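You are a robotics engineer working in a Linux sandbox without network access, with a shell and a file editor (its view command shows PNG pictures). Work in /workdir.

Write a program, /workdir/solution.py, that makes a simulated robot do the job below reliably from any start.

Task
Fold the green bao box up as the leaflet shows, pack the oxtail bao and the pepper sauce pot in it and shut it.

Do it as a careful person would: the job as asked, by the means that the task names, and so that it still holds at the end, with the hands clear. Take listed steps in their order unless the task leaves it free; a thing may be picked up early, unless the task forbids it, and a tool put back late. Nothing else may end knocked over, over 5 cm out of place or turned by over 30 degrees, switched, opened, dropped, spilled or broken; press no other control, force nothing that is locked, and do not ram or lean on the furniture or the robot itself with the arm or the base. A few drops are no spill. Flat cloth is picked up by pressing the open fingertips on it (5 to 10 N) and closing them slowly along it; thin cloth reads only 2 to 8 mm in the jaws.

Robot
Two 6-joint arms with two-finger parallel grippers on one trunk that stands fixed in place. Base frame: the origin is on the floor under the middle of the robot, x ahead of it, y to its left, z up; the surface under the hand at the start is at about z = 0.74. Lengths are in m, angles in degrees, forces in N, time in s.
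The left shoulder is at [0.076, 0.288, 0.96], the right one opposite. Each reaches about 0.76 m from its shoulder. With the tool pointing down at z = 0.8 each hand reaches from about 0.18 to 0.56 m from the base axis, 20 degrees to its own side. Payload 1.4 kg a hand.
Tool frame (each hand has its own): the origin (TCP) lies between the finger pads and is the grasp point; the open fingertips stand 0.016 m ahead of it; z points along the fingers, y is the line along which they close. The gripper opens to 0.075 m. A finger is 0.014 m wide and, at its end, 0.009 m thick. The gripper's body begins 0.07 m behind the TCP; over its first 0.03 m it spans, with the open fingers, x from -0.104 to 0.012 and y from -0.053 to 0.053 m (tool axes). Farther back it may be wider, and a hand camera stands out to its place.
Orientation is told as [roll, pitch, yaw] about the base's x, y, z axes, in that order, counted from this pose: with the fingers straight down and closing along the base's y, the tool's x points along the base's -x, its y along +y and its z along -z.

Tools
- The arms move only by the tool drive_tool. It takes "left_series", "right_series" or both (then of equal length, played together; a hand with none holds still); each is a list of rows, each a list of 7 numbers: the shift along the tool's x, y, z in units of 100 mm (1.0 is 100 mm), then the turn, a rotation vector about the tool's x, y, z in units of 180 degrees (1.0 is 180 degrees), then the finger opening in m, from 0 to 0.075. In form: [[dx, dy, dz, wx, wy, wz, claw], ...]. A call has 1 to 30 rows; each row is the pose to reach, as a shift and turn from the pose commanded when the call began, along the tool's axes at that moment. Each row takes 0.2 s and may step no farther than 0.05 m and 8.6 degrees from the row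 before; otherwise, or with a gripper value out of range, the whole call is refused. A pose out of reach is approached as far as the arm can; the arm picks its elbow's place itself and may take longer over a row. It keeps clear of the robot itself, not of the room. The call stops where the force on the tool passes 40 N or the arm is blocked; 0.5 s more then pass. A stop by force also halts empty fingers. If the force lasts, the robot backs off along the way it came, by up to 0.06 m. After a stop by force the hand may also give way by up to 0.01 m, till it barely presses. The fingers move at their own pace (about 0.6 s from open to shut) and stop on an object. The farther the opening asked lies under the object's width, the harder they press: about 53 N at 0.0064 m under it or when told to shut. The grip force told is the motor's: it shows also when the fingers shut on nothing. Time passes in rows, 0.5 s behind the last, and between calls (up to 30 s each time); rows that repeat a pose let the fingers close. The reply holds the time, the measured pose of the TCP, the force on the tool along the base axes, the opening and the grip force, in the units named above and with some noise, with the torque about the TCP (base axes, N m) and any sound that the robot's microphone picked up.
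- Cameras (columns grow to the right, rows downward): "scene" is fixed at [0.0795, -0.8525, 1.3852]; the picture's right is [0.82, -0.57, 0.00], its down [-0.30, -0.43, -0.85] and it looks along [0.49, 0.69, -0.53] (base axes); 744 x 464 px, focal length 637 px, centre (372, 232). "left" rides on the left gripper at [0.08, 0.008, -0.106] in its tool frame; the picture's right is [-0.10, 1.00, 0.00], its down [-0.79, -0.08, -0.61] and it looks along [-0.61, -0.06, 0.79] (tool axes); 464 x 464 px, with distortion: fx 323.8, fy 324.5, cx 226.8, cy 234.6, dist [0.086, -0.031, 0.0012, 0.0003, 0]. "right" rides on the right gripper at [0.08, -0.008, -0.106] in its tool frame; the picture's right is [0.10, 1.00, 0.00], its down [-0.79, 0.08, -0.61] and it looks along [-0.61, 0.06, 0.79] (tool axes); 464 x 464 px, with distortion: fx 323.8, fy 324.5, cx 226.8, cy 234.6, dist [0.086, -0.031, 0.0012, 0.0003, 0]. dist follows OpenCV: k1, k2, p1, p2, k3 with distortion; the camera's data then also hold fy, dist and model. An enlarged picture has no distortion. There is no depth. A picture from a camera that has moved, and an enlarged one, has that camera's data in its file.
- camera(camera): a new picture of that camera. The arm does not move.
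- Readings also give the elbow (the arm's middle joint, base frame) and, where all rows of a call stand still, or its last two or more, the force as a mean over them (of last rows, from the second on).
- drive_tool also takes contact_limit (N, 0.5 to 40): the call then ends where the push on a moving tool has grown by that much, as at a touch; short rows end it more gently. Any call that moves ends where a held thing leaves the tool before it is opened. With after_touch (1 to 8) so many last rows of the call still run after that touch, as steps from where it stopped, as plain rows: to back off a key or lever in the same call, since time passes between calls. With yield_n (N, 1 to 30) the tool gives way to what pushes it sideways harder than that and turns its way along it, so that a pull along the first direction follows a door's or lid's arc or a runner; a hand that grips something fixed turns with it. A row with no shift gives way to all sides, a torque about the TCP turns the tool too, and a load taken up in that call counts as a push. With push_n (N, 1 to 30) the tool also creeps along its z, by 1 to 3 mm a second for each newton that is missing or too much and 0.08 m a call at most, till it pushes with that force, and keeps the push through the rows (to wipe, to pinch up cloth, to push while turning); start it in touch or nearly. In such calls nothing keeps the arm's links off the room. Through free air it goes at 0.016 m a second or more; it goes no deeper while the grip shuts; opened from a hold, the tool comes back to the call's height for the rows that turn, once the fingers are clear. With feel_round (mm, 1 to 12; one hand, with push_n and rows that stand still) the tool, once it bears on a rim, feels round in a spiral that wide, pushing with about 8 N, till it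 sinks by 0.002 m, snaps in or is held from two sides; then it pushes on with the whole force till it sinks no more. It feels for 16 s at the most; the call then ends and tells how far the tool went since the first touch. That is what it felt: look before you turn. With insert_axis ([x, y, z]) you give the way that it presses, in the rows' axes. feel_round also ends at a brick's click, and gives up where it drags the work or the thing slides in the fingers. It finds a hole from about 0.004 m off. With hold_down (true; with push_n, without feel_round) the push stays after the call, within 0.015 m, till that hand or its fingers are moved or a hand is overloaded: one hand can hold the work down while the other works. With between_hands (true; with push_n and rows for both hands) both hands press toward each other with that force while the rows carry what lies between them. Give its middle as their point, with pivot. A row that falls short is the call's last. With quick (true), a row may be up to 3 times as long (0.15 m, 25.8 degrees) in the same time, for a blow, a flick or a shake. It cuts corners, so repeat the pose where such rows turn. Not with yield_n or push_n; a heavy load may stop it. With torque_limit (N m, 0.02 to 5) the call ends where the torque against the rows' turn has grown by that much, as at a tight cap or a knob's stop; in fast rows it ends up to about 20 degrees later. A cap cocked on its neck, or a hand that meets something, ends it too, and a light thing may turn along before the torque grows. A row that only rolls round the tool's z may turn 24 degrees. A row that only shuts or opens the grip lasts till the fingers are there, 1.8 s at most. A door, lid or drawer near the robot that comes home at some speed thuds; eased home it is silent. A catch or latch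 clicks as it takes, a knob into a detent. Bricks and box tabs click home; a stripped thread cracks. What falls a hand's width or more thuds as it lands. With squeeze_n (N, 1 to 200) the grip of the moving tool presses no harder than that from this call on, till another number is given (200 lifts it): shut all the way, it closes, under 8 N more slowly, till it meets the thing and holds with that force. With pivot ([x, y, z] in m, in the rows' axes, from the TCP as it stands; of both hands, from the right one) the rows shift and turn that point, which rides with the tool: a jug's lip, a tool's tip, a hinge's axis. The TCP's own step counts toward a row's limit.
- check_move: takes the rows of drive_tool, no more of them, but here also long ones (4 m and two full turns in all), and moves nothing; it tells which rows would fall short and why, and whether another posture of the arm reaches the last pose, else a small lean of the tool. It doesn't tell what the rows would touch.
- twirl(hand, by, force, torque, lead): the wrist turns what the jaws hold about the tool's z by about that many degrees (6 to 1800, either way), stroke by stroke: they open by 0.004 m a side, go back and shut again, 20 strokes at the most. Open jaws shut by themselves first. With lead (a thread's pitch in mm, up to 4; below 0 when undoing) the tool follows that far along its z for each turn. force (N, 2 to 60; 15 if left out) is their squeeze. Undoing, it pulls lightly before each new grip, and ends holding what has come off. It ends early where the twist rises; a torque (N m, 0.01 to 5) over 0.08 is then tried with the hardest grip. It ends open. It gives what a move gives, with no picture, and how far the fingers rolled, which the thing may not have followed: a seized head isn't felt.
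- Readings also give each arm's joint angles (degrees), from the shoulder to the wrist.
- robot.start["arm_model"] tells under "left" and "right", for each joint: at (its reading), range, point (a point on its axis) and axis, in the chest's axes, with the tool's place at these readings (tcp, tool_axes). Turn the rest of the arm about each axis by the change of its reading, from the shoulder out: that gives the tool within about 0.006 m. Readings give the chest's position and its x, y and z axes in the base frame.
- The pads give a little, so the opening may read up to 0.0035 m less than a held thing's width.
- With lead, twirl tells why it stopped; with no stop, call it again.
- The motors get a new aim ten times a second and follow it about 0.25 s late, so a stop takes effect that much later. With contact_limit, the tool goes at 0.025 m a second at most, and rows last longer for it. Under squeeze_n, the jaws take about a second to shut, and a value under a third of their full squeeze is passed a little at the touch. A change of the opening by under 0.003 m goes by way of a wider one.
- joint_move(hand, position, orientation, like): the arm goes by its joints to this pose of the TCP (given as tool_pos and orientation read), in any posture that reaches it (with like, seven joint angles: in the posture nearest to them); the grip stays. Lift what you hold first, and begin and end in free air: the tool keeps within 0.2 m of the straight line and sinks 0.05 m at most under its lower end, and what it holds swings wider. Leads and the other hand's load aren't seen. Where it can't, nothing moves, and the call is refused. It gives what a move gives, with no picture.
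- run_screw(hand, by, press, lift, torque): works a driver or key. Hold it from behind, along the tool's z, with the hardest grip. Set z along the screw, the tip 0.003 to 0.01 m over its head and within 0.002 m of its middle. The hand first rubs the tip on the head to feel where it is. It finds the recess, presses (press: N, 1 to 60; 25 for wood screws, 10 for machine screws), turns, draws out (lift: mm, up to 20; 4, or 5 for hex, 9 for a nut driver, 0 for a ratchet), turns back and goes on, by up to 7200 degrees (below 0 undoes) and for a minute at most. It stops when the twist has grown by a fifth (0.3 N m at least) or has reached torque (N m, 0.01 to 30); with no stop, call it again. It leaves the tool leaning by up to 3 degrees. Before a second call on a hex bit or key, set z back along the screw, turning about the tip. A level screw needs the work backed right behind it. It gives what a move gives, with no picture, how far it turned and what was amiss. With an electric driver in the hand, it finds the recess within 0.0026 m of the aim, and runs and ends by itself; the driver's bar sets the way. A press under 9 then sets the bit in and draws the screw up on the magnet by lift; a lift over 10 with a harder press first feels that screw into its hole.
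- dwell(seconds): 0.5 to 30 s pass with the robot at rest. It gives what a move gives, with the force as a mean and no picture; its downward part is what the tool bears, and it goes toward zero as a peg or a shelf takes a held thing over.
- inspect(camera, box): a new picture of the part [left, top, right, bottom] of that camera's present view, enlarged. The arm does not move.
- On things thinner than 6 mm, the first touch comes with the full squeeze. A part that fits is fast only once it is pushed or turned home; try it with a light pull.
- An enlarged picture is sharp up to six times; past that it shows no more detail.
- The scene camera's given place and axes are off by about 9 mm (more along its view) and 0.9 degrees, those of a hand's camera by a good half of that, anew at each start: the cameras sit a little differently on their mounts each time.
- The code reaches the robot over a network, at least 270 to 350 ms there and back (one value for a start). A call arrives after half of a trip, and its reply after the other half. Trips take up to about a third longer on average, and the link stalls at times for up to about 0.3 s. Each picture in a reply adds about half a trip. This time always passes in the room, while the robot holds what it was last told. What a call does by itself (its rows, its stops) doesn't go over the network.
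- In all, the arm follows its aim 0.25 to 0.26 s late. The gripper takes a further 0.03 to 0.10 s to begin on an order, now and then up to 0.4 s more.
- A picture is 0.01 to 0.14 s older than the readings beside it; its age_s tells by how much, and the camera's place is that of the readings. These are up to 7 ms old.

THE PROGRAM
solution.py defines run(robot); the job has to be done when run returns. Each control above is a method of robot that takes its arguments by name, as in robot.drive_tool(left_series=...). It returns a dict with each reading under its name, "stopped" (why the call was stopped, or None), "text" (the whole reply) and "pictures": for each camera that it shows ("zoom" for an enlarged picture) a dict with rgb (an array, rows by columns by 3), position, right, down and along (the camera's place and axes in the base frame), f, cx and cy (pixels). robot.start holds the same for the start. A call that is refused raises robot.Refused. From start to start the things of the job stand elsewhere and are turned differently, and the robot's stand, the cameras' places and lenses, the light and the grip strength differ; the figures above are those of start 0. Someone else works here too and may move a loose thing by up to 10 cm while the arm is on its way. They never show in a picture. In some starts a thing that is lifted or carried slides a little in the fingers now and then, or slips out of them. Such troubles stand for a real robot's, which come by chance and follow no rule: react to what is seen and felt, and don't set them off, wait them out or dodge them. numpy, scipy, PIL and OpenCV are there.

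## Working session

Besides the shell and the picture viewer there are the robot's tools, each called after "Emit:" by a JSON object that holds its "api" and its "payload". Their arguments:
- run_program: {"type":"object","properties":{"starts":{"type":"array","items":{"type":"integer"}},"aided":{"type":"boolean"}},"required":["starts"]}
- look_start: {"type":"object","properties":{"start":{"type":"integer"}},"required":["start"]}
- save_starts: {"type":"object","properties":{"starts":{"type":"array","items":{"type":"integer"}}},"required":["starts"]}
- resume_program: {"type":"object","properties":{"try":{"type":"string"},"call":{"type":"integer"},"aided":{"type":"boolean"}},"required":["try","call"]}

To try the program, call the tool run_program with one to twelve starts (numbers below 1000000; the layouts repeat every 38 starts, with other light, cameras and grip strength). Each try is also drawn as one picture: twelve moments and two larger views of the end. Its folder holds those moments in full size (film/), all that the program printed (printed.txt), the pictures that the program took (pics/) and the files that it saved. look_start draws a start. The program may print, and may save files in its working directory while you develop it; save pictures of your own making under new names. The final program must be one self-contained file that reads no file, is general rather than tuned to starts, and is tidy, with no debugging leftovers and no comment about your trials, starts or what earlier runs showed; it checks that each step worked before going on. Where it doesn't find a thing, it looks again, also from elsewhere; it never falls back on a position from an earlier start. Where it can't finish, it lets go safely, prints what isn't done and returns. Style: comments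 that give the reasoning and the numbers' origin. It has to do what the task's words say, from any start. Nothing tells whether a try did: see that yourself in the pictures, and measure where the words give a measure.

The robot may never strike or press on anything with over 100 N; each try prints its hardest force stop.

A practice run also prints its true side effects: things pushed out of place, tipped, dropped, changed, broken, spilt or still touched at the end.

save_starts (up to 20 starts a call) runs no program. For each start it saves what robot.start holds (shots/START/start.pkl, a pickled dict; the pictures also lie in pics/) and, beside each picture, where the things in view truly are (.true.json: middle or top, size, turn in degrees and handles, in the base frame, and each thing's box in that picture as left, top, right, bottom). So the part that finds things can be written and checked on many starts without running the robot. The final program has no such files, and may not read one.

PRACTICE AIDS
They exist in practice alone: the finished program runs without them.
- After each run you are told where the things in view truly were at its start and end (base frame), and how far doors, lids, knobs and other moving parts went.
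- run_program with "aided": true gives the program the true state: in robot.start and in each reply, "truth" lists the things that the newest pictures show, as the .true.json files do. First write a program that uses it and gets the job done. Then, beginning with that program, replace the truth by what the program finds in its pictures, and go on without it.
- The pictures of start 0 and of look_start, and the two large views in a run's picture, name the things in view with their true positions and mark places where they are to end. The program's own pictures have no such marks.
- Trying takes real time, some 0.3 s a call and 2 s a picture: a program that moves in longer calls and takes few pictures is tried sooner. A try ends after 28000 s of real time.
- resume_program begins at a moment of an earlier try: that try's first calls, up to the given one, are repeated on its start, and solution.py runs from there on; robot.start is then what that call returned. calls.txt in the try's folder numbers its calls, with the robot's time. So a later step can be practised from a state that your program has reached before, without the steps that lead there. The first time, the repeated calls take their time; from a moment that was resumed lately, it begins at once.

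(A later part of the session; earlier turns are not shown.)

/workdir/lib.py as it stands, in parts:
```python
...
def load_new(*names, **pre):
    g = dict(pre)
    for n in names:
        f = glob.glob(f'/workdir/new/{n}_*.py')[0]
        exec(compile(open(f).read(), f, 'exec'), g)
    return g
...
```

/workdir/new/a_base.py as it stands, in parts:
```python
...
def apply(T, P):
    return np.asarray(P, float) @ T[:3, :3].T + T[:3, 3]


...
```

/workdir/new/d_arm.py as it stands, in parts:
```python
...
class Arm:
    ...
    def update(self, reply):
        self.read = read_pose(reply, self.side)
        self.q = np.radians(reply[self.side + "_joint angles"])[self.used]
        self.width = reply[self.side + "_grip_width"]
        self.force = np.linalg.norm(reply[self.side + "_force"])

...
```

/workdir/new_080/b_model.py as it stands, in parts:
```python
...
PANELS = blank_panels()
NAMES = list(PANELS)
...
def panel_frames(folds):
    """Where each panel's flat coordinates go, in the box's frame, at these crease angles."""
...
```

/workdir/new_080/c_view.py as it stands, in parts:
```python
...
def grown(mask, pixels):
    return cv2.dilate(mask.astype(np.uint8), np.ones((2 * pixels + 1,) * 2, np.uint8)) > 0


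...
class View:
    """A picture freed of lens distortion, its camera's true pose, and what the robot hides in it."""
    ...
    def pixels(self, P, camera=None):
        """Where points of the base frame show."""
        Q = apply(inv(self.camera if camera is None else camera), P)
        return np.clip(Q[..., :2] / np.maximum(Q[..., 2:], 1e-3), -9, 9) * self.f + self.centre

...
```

```bash
cd /workdir; cat new/c_view.py new/f_survey.py lib.py; ls runs/0{77,78,80}_*/see_*.pkl | wc -l; ls runs/0{77,78,80}_*/item_*.pkl | wc -l
```

```text
# ---------------------------------------------------------------- pictures

def grown(mask, pixels):
    return cv2.dilate(mask.astype(np.uint8), np.ones((2 * pixels + 1,) * 2, np.uint8)) > 0


def sample(image, uv, outside=0.0):
    uv = np.asarray(uv, np.float32)
    return cv2.remap(image.astype(np.float32, copy=False), uv[..., 0], uv[..., 1], cv2.INTER_LINEAR,
                     borderMode=cv2.BORDER_CONSTANT, borderValue=(outside,) * 3)


def told_camera(picture):
    axes = np.array([picture[key] for key in ("right", "down", "along")]).T
    return pose(Rotation.from_matrix(axes).as_matrix(), picture["position"])


class View:
    """A picture freed of lens distortion, its camera's true pose, and what the robot hides in it."""

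    def __init__(self, picture, camera, hulls=(), play=0.005):
        self.camera = camera
        self.play = play             # by how many radians the camera may look past its pose
        self.f = np.array([picture["f"], picture.get("fy", picture["f"])])
        self.centre = np.array([picture["cx"], picture["cy"]]) - 0.5      # pixel centres at whole numbers
        lens = np.array([[self.f[0], 0, self.centre[0]], [0, self.f[1], self.centre[1]], [0, 0, 1]])
        distortion = np.array(picture.get("dist", np.zeros(5)), float)
        self.rgb = cv2.undistort(picture["rgb"].astype(np.float32), lens, distortion)
        self.light = self.rgb.mean(2)
        self.green = self.rgb[..., 1] - 0.5 * (self.rgb[..., 0] + self.rgb[..., 2])
        # Green lies 0.3 to 0.6 of the brightness over red and blue on the card, 0.06 at most on grey.
        red, green, blue = cv2.split(cv2.GaussianBlur(self.rgb, (0, 0), 0.8))
        self.card = (green - np.maximum(red, blue) > 0.09 * green + 2) & (self.light > 0)
        robot = np.zeros(self.light.shape, np.uint8)
        for hull in hulls:
            if apply(inv(camera), hull)[:, 2].min() > 0.02:
                cv2.fillConvexPoly(robot, cv2.convexHull(self.pixels(hull).astype(np.int32)), 1)
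        border = cv2.undistort(np.ones_like(self.light), lens, distortion) < 0.99
        self.blocked = grown((grown(robot, max(8, int(0.008 * self.f[0]))) & ~self.card) | border, 2)

    def pixels(self, P, camera=None):
        """Where points of the base frame show."""
        Q = apply(inv(self.camera if camera is None else camera), P)
        return np.clip(Q[..., :2] / np.maximum(Q[..., 2:], 1e-3), -9, 9) * self.f + self.centre

    def from_above(self, image, height, low, high, cell):
        """An image laid onto a level plane (rows along x, columns along y), and where it is known."""
        xs, ys = (np.arange(a, b, cell) for a, b in zip(low, high))
        uv = self.pixels(np.stack(np.meshgrid(xs, ys, [TABLE + height], indexing="ij"), -1)[:, :, 0])
        return sample(image, uv), sample(self.blocked, uv, 1.0) < 0.5


def find_blank(view, turns):
    """The pose of the flat blank that best covers the green in a view, and the share that agrees."""
    cell, low = 0.005, np.array([-0.15, -0.75])
    card, known = view.from_above(view.card, 0, low, (1.0, 0.85), cell)
    evidence = ((2 * card - 1) * known).astype(np.float32)
    grid = np.stack(np.meshgrid(*[np.arange(-64, 65) * cell] * 2, [0], indexing="ij"), -1)[:, :, 0]
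    best = (-np.inf,)
    for turn in turns:
        shape = panel_at(grid @ rz(turn)) >= 0
        template = (2.0 * shape - grown(shape, 5)).astype(np.float32)
        _, score, _, (column, row) = cv2.minMaxLoc(cv2.matchTemplate(evidence, template, cv2.TM_CCORR))
        if score > best[0]:
            shown = (np.abs(template) * known[row:row + 129, column:column + 129]).sum()
            best = (score, lying(*(low + (np.array([row, column]) + 64) * cell), turn),
                    score / max(shown, 0.5 * np.abs(template).sum()))
    return best[1:]


def find_edges(view, uv, normals, reach, strength):
    """Search along normals for the strongest edge: its offset in pixels, and its strength."""
    offsets = np.arange(-reach - 1, reach + 1.01, 0.5)
    line = uv[:, None] + normals[:, None] * offsets[:, None]
    found = np.where(sample(view.blocked, line, 1.0) > 0, 0, strength(line))
    peak = np.argmax((found * (1 - 0.4 * (offsets / reach) ** 2))[:, 2:-2], 1) + 2
    near = peak[:, None] + np.arange(-2, 3)
    values = np.take_along_axis(found, near, 1)
    weights = np.maximum(values - 0.6 * values[:, 2:3], 0) + 1e-9
    return (weights * offsets[near]).sum(1) / weights.sum(1), values[:, 2]


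def image_normals(uv, ahead):
    along = ahead - uv
    length = np.linalg.norm(along, axis=1) + 1e-9
    return along[:, ::-1] * [1, -1] / length[:, None], length


def fit_camera(view, box):
    """Set a view's camera to the pose from which the flat blank's outline fits; gives the points that do."""
    points = apply(box, RIMS.point[RIMS.outline] + UP * CARD / 2)
    ahead, out = (points + 0.2 * v[RIMS.outline] @ box[:3, :3].T for v in (RIMS.along, 0.004 * RIMS.out))
    first, x = view.camera, np.zeros(6)
    for reach in (22, 12, 6, 3, 3):
        uv = view.pixels(points)
        normals = image_normals(uv, view.pixels(ahead))[0]
        normals *= np.sign((normals * (view.pixels(out) - uv)).sum(1))[:, None]
        offset, step = find_edges(view, uv, normals, reach, lambda line: (
            sample(view.green, line - normals[:, None]) - sample(view.green, line + normals[:, None])))
        good = step > 8
        wanted = (uv * normals).sum(1) + offset

        def misses(x):
            shown = view.pixels(points, first @ pose(rot(x[3:]), x[:3]))
            return np.r_[((shown * normals).sum(1) - wanted)[good], x / spread * reach * 0.2]

        spread = np.array([0.01] * 3 + [0.06] * 3)
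        fit = least_squares(misses, x, loss="cauchy", f_scale=max(0.5, reach / 6), x_scale=spread)
        x = fit.x
        view.camera = first @ pose(rot(x[3:]), x[:3])
    return int((np.abs(fit.fun[:-6]) < 1).sum())


def find_item(view, item, low, high):
    """The item's pose, and how much of its oval shows an edge with the item's tint inside."""
    cell = 0.0015
    logs, known = view.from_above(np.log(view.rgb + 15), item.height, low, high, cell)
    tint = cv2.GaussianBlur(logs @ item.tint, (0, 0), 1.2)
    slope = np.dstack(np.gradient(tint))
    slope *= (~grown(~known, 3) / (np.linalg.norm(slope, axis=2) + 0.006))[..., None]
    slope = cv2.GaussianBlur(slope.astype(np.float32), (0, 0), 0.8)
    round_it = np.linspace(0, 2 * np.pi, 96, endpoint=False)
    circle = np.c_[np.cos(round_it), np.sin(round_it)]
    rim, inward = circle * item.half_axes / cell, -circle / item.half_axes
    inward /= np.linalg.norm(inward, axis=1)[:, None]
    best = (-1, None)
    for turn in np.arange(0, 180, 4 if item.half_axes[0] > item.half_axes[1] else 180):
        R = rz(turn)[:2, :2]
        kernel = np.zeros((61, 61, 2), np.float32)
        np.add.at(kernel, tuple(np.round(rim @ R.T + 30).astype(int).T), inward @ R.T / len(rim))
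        score = sum(cv2.filter2D(slope[..., k], -1, kernel[..., k], borderType=cv2.BORDER_CONSTANT)
                    for k in range(2))
        _, top, _, (column, row) = cv2.minMaxLoc(score)
        if top > best[0]:
            best = top, pose(rz(turn), np.r_[np.array(low) + np.array([row, column]) * cell, TABLE])
    return best[1], best[0]
# ---------------------------------------------------------------- calibration on the flat blank

# Fingertip places round the blank's middle (x, outward, height) and angles, like those of the work.
SURVEY = [(-0.03, 0.10, 0.12, 0, 0, 15), (-0.03, 0.06, 0.11, 50, 0, 0), (-0.01, 0.07, 0.09, 90, -15, -10),
          (0.03, 0.05, 0.10, 90, -20, 25), (-0.03, 0.0, 0.10, 40, -15, 25), (-0.03, 0.02, 0.10, 0, -25, 0),
          (0.01, 0.02, 0.12, 0, -5, 40), (-0.03, 0.10, 0.10, -45, 0, 0), (0.03, 0.10, 0.08, 0, 10, 20)]
FLAT_CORNERS = corners((-0.125, 0.295), (-0.23, 0.23), [0])


def aside(arm):
    return hand_at(arm, (0.15, arm.sign * 0.53, TABLE + 0.19), (-30, 0, 0))


def lookout(arm, y, yaw=0):
    """As high as the wrist lets a hand look down from, `y` to its own side."""
    return hand_at(arm, (0.29, arm.sign * y, TABLE + 0.205), (yaw, 2, 0))


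def find_tip(light, guess):
    """The pixel of a fingertip's end, in a picture in which the finger is the darkest thing."""
    x0, y0 = np.round(guess).astype(int) - 36
    patch = cv2.resize(light[y0:y0 + 72, x0:x0 + 72], None, fx=4, fy=4, interpolation=cv2.INTER_CUBIC)
    level = 0.5 * (np.percentile(patch, 4) + np.percentile(patch[:100], 20))
    labels = cv2.connectedComponents((patch < level).astype(np.uint8))[1]
    foot = labels[-1][labels[-1] > 0]
    if not len(foot):
        return np.full(2, np.nan)
    rows, columns = np.nonzero(labels == np.bincount(foot).argmax())
    top = rows.min()
    if top == 0:
        return np.full(2, np.nan)
    return np.array([x0 + (columns[np.abs(rows - top - 10) <= 4].mean() + 0.5) / 4, y0 + top / 4]) - 0.5


class Shot:
    """A hand's picture of the flat blank: the camera's pose in the blank's frame, and the arm's readings."""

    def __init__(self, arm, view, box, weight):
        self.arm, self.view, self.camera, self.weight = arm, view, inv(box) @ view.camera, weight
        self.q, self.width, self.loads = arm.q, arm.width, arm.loads(arm.q)
        self.tool = inv(arm.forward(arm.q)[0]) @ arm.read


def calibrate(rig, surveys):
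    """Fit the joints' errors, the cameras' mounts and the blank's places to [(blank's pose, shots), ...].

    Gives the last place of the blank and the share of its shots that the fit explains.
    """
    fingers = []
    for arm in rig.arms:
        own = [shot for _, shots in surveys for shot in shots if shot.arm is arm]
        if len(own) > 4:       # the fingers stand still in the pictures while all else moves
            ends = corners([0.006], np.array([-1, 1]) * (own[-1].width / 2 + 0.001), [0.0142])
            light = np.median([shot.view.light for shot in own], 0).astype(np.float32)
            tips = [find_tip(light, guess) for guess in own[0].view.pixels(ends, arm.told_mount)]
            fingers.append((arm, own[0].view, ends, np.array(tips)))
    # How far each unknown may be off: the mount, then each joint's offset, give and play.
    spread = np.r_[[0.005] * 3, [0.01] * 3, np.radians([0.7, 0.7, 0.7, 2, 1, 2]),
                   np.radians([1e-3, 0.3, 1, 1, 1, 1e-3]), np.radians([1e-3, 0.3, 0.1, 0.25, 0.25, 0.25])]
    spread = np.r_[spread, spread, [0.02, 0.02, 0.05] * len(surveys)]

    def unpack(x):
        for arm, own in zip(rig.arms, x[:48].reshape(2, -1)):
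            arm.mount, arm.error = arm.told_mount @ pose(rot(own[3:6]), own[:3]), own[6:].reshape(3, 6)
        return [lying(box[0, 3] + dx, box[1, 3] + dy, heading(box) + np.degrees(turn))
                for (box, _), (dx, dy, turn) in zip(surveys, x[48:].reshape(-1, 3))]

    def misses(x):
        places, result = unpack(x), [x / spread]
        for arm, view, ends, tips in fingers:
            result.append(np.nan_to_num(view.pixels(ends, arm.mount) - tips).ravel() / 0.4)
        for place, (_, shots) in zip(places, surveys):
            for shot in shots:
                T = shot.arm.forward(shot.q + (shot.arm.error * shot.loads).sum(0))[0] @ shot.tool
                shown = place @ shot.camera @ inv(shot.arm.mount)
                result.append(shot.weight * np.r_[(shown[:3, 3] - T[:3, 3]) / 0.0007,
                                                  rotvec(shown[:3, :3] @ T[:3, :3].T) / 0.003])
        return np.concatenate(result)

    fit = least_squares(misses, np.zeros(len(spread)), x_scale=spread, loss="soft_l1", f_scale=2, max_nfev=8)
    fit = least_squares(misses, fit.x, x_scale=spread, loss="cauchy", f_scale=2.5, max_nfev=6)
    last = fit.fun[-6 * len(surveys[-1][1]):].reshape(-1, 6)
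    return unpack(fit.x)[-1], np.mean(np.abs(last).max(1) < 6)


def align(view, box, turns):
    """Set a view's camera to the pose from which it sees the flat blank at `box`; tells whether that fits."""
    view.camera = box @ inv(find_blank(view, turns)[0]) @ view.camera
    return fit_camera(view, box) > 120        # of some 450 points on the outline


def locate_blank(rig):
    """The flat blank's pose to a few centimetres, from the scene camera or else from a hand's."""
    for arm in [None] + rig.arms:
        if arm:
            rig.swing({arm: lookout(arm, 0.06)})
        box, share = find_blank(rig.look(arm) if arm else rig.look_down(), range(-180, 180, 4))
        if arm:
            rig.swing({arm: aside(arm)})
        if share > 0.7:
            return box
    raise Failure("the flat blank was not found")


def survey_shots(rig, arm, box, first):
    """One hand's shots of the flat blank. The first time, a shot from high up gives a rough calibration."""
    shots = []
    middle = np.array([max(box[0, 3], 0.36), arm.sign * max(arm.sign * box[1, 3], -0.09), TABLE])      # in reach
    poses = [(hand_at(arm, middle + [x, arm.sign * y, z], angles), 1) for x, y, z, *angles in SURVEY]
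    if first:
        rig.swing({arm: lookout(arm, max(arm.sign * box[1, 3] + 0.06, 0))})
        view = rig.look(arm)
        if align(view, box, heading(box) + np.arange(-12, 13, 3)):
            shots.append(Shot(arm, view, box, 1))
            box = calibrate(rig, [(box, shots)])[0]
    else:
        poses.append((beside(arm), 2))       # the box is looked at from there
    for target, weight in poses:
        if arm.margin(target) > 4:
            rig.swing({arm: target})
            view = rig.look(arm)
            if fit_camera(view, box) > 60:
                shots.append(Shot(arm, view, box, weight))
    rig.swing({arm: aside(arm)})
    return shots


def survey(rig, earlier=()):
    """Calibrate both arms and the scene camera on the flat blank, which must lie still meanwhile."""
    rig.swing({arm: aside(arm) for arm in rig.arms})
    for _ in range(3):
        box = locate_blank(rig)

        def scene_in_blank():
            view = rig.look_down(apply(box, FLAT_CORNERS))
            told = inv(rig.scene_fix) @ view.camera
            fits = align(view, box, heading(box) + np.arange(-12, 13, 3))
            return inv(box) @ view.camera @ inv(told) if fits else None

        before = scene_in_blank()
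        shots = [survey_shots(rig, arm, box, not earlier) for arm in rig.arms]
        after = scene_in_blank()
        shifted = before is not None and (after is None or gap(inv(before), inv(after))[0] > 0.004)
        if shifted or min(map(len, shots)) < 5:
            continue
        rig.box, explained = calibrate(rig, [*earlier, (box, shots[0] + shots[1])])
        if explained > 0.8:
            if after is not None:
                rig.scene_fix, rig.scene_play = rig.box @ after, 0.0007
            return [*earlier, (rig.box, shots[0] + shots[1])]
    raise Failure("the arms could not be calibrated on the blank")
import pickle, json, glob, numpy as np, cv2, time
np.set_printoptions(precision=3,suppress=True,linewidth=200)
def load_new(*names, **pre):
    g = dict(pre)
    for n in names:
        f = glob.glob(f'/workdir/new/{n}_*.py')[0]
        exec(compile(open(f).read(), f, 'exec'), g)
    return g
def shot(k): return pickle.load(open(f'/workdir/shots/{k}/start.pkl','rb'))
def shot_truth(k):
    out={}
    for cam in ('left','right','scene'):
        t=json.load(open(f'/workdir/shots/{k}/pics/000_{cam}.true.json')); t=t if isinstance(t,list) else t.get('things',t)
        out.update({th['name']:th for th in t})
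    return out
def tile(ims,cols,name='/workdir/v/a.png'):
    ims=list(ims)+[np.zeros_like(ims[0])]*(-len(ims)%cols)
    cv2.imwrite(name,np.vstack([np.hstack(ims[i:i+cols]) for i in range(0,len(ims),cols)]))
358
100
```

```bash
cd /workdir; cat > tv.py <<'EOF'
"""Helpers to look at see_*.pkl with the model drawn in."""
from lib import *
import os
G=load_new('a','b','c','d','e','g'); globals().update({k:v for k,v in G.items() if not k.startswith('__')})
def unpack(v):
    p,cam,hulls,play=v; p=dict(p); p['rgb']=cv2.imdecode(p['rgb'],1)
    return View(p,cam,hulls,play)
def load(f):
    d=pickle.load(open(f,'rb')); d['V']=[unpack(v) for v in d['views']]; return d
def draw(view,box,folds,colour=(255,0,255),im=None,scale=1,blocked=True):
    if im is None:
        im=np.clip(view.rgb,0,255).astype(np.uint8)[...,::-1].copy()
        if blocked: im[view.blocked&~grown(~view.blocked,0)&grown(~view.blocked,1)]=(0,200,255)
        if scale!=1: im=cv2.resize(im,None,fx=scale,fy=scale,interpolation=cv2.INTER_CUBIC)
    if box is None: return im
    fr=panel_frames(folds)
    for n in NAMES:
        P=apply(box@fr[n],PANELS[n][3]); uv=(view.pixels(P)+0.5)*scale-0.5
        cv2.polylines(im,[np.round(uv*8).astype(np.int32)],True,colour,1,cv2.LINE_AA,3)
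    return im
def fit_to(im,h): return cv2.resize(im,(int(im.shape[1]*h/im.shape[0]),h),interpolation=cv2.INTER_AREA)
def row(d,box=None,folds=None,h=464,w=1650):
    r=np.hstack([fit_to(draw(v,box,folds),h) for v in d['V']])[:,:w]
    return np.pad(r,((0,0),(0,w-r.shape[1]),(0,0)))
def save(im):
    if os.path.exists('v/a.png'): os.remove('v/a.png')
    cv2.imwrite('v/a.png',im)
EOF
python3 - <<'EOF'
from tv import *
ims=[]
for f in ('080_start3/see_185','080_start3/see_271','080_start3/see_356','080_start3/see_514'):
    d=load('runs/'+f+'.pkl'); print(d['step'],[v.light.shape for v in d['V']],[v.play for v in d['V']],{k:round(v) for k,v in d['true_folds'].items() if abs(v)>2})
    ims.append(row(d))
save(np.vstack(ims))
EOF
```

```text
raise_back  [(464, 464), (464, 464), (464, 744)] [0.003, 0.003, 0.0007] {'back': 42}
fold_ears right [(464, 464), (464, 464), (464, 744)] [0.02, 0.003, 0.0007] {'front': 84, 'back': 41, 'right back ear': 85}
fold_side left [(464, 464), (464, 464), (464, 744)] [0.003, 0.02, 0.0007] {'front': 85, 'back': 90, 'left front ear': 88, 'left back ear': 85, 'left outer': 33, 'left top': 6, 'left inner': 23, 'right front ear': 90, 'right back ear': 90}
fold_lid_flaps left [(464, 464), (464, 464), (464, 744)] [0.003, 0.02, 0.0007] {'front': 84, 'back': 84, 'lid': 3, 'tuck': 41, 'left front ear': 90, 'left back ear': 90, 'left outer': 90, 'left top': 85, 'left inner': 94, 'left wing': 88, 'right front ear': 89, 'right back ear': 89, 'right outer': 88, 'right top': 69, 'right inner': 76}
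```

View /workdir/v/a.png

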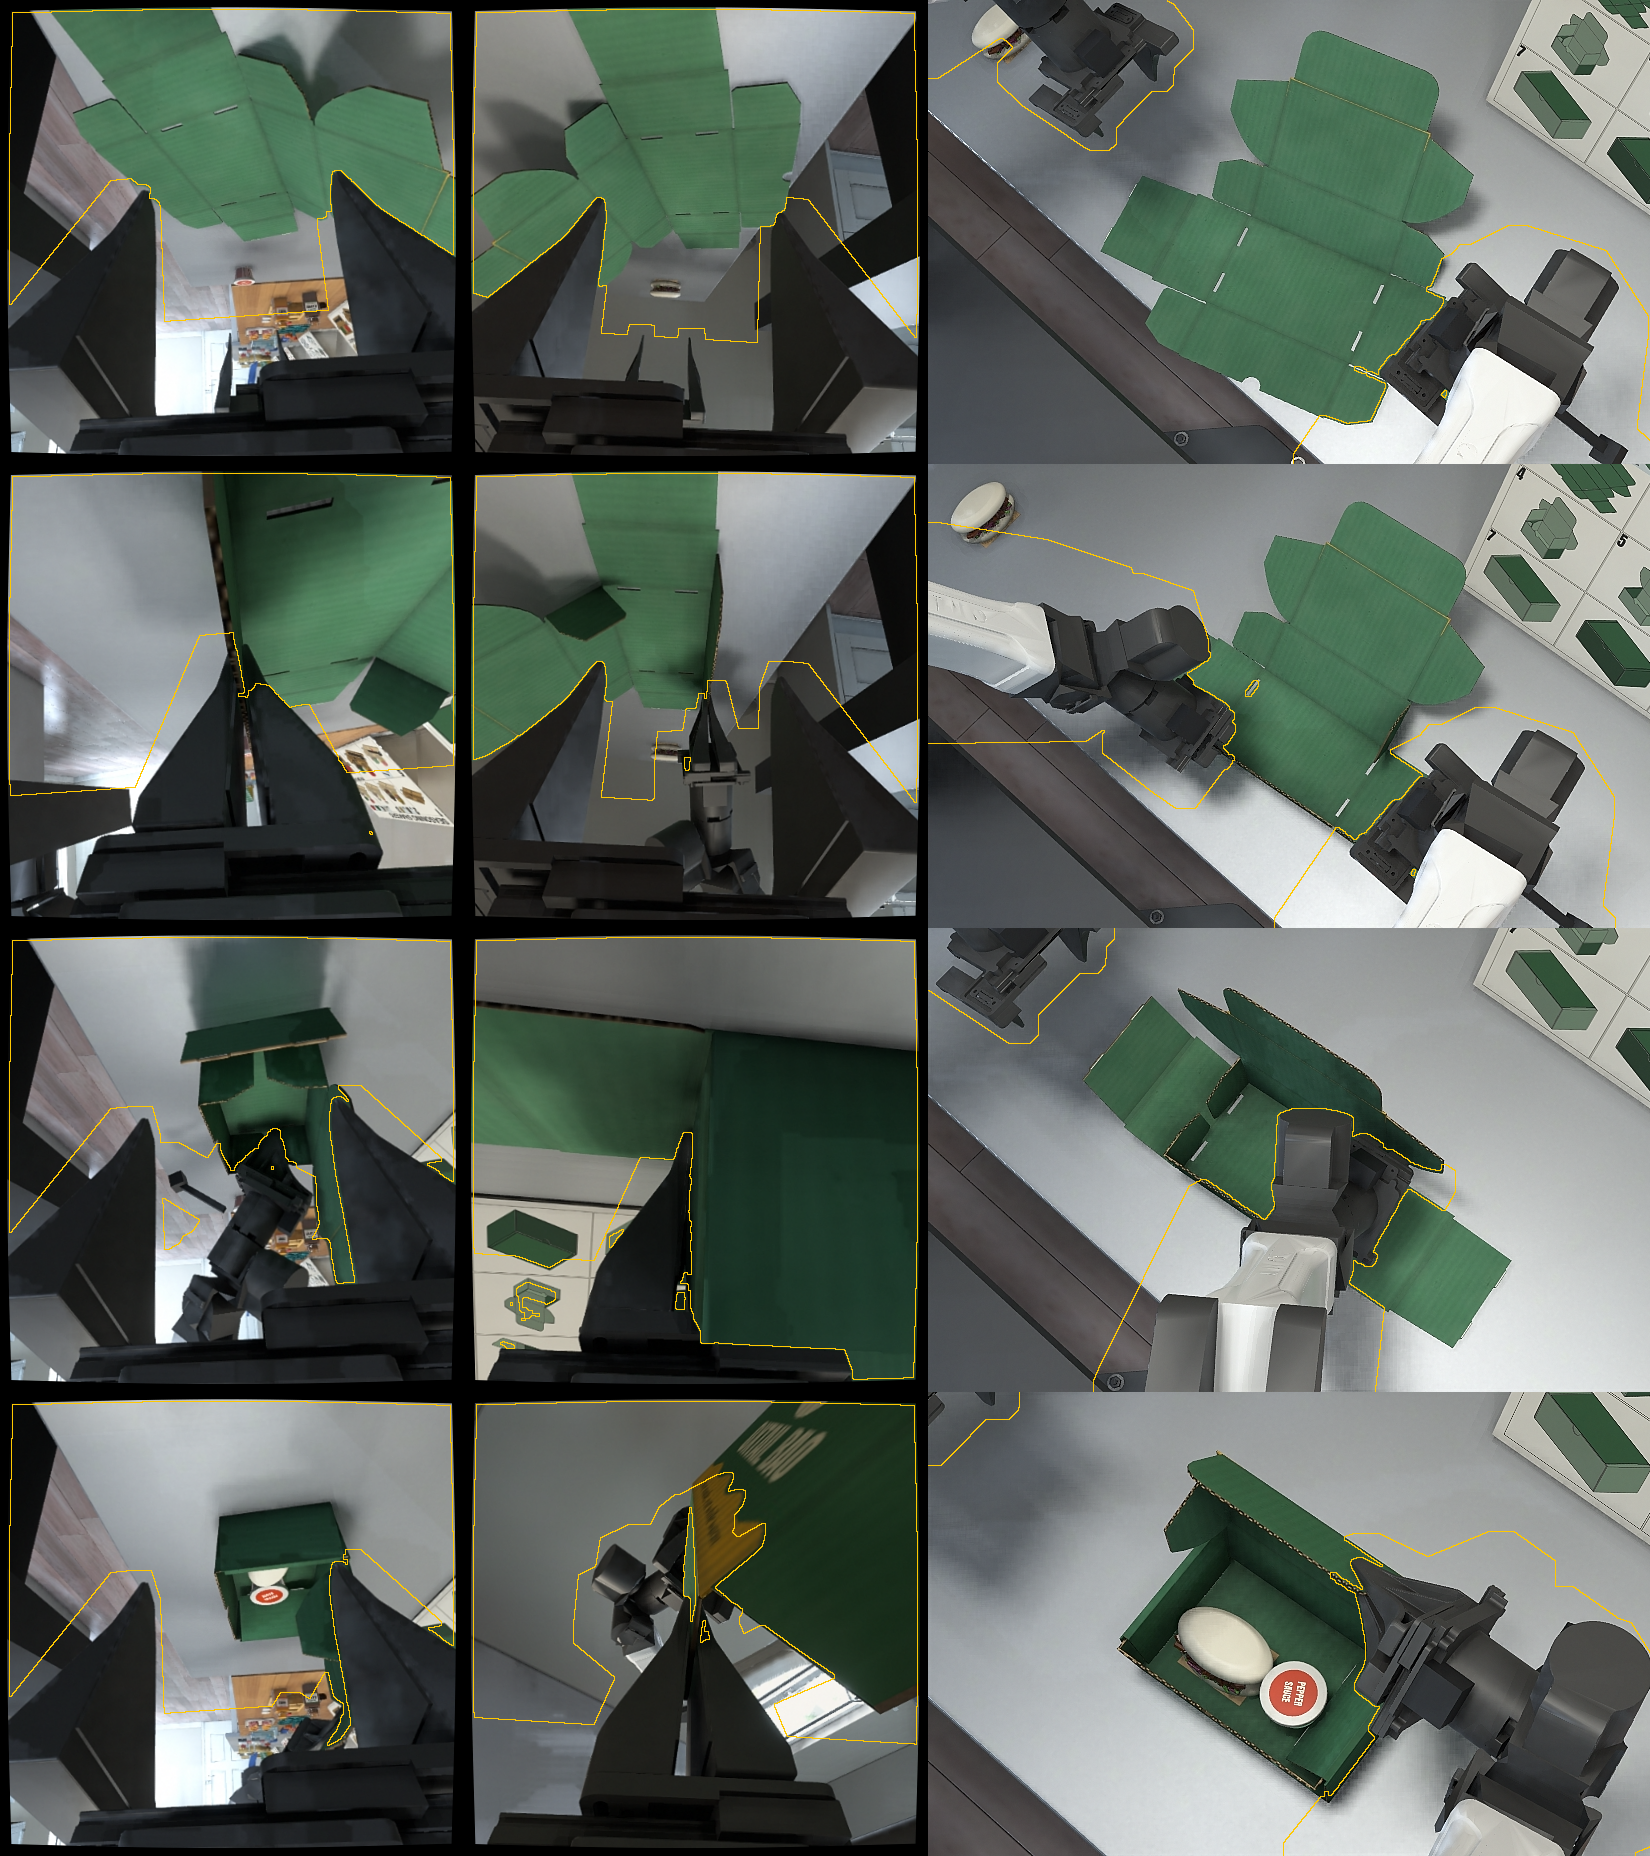

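```bash
cd /workdir; ls runs/080_start16/see_* runs/078_start11/see_* | tr '\n' ' ' | sed 's/runs\///g'; python3 - <<'EOF'
from tv import *
ims=[]
import glob
fs=sorted(glob.glob('runs/080_start16/see_*.pkl'))
for f in (fs[2],fs[10],fs[14],fs[-3]):
    d=load(f); print(f,d['step'],[v.light.shape for v in d['V']],[v.play for v in d['V']],{k:round(v) for k,v in d['true_folds'].items() if abs(v)>2})
    ims.append(row(d,d['true_box'],d['true_folds']))
save(np.vstack(ims))
EOF
```

```text
078_start11/see_073.pkl 078_start11/see_082.pkl 078_start11/see_128.pkl 078_start11/see_142.pkl 078_start11/see_163.pkl 078_start11/see_176.pkl 078_start11/see_185.pkl 078_start11/see_193.pkl 078_start11/see_208.pkl 078_start11/see_219.pkl 078_start11/see_226.pkl 078_start11/see_238.pkl 078_start11/see_250.pkl 078_start11/see_259.pkl 078_start11/see_265.pkl 078_start11/see_272.pkl 078_start11/see_284.pkl 078_start11/see_293.pkl 078_start11/see_299.pkl 078_start11/see_305.pkl 078_start11/see_319.pkl 078_start11/see_326.pkl 078_start11/see_331.pkl 078_start11/see_337.pkl 078_start11/see_344.pkl 078_start11/see_351.pkl 078_start11/see_356.pkl 078_start11/see_362.pkl 078_start11/see_369.pkl 078_start11/see_376.pkl 078_start11/see_381.pkl 078_start11/see_387.pkl 078_start11/see_394.pkl 078_start11/see_401.pkl 078_start11/see_406.pkl 080_start16/see_073.pkl 080_start16/see_081.pkl 080_start16/see_127.pkl 080_start16/see_141.pkl 080_start16/see_162.pkl 080_start16/see_175.pkl 080_start16/see_184.pkl 080_start16/see_199.pkl 080_start16/see_210.pkl 080_start16/see_217.pkl 080_start16/see_229.pkl 080_start16/see_237.pkl 080_start16/see_246.pkl 080_start16/see_252.pkl 080_start16/see_259.pkl 080_start16/see_271.pkl 080_start16/see_280.pkl 080_start16/see_286.pkl 080_start16/see_292.pkl 080_start16/see_304.pkl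 080_start16/see_314.pkl 080_start16/see_322.pkl 080_start16/see_337.pkl 080_start16/see_343.pkl 080_start16/see_351.pkl runs/080_start16/see_127.pkl drag  [(464, 464), (464, 464), (464, 744)] [0.003, 0.003, 0.0007] {}
runs/080_start16/see_229.pkl fold_ears right [(464, 464), (464, 464), (464, 744)] [0.02, 0.003, 0.0007] {'front': 85, 'back': 73, 'right back ear': 78}
runs/080_start16/see_259.pkl fold_ears left [(464, 464), (464, 464), (464, 744)] [0.003, 0.02, 0.0007] {'front': 85, 'back': 62, 'right front ear': 88, 'right back ear': 89}
runs/080_start16/see_337.pkl fold_side left [(464, 464), (464, 464), (464, 744)] [0.003, 0.003, 0.0007] {'front': 85, 'back': 85, 'left front ear': 87, 'left back ear': 88, 'left outer': 50, 'left top': 39, 'left inner': 73, 'left wing': -3, 'right front ear': 88, 'right back ear': 89}
```

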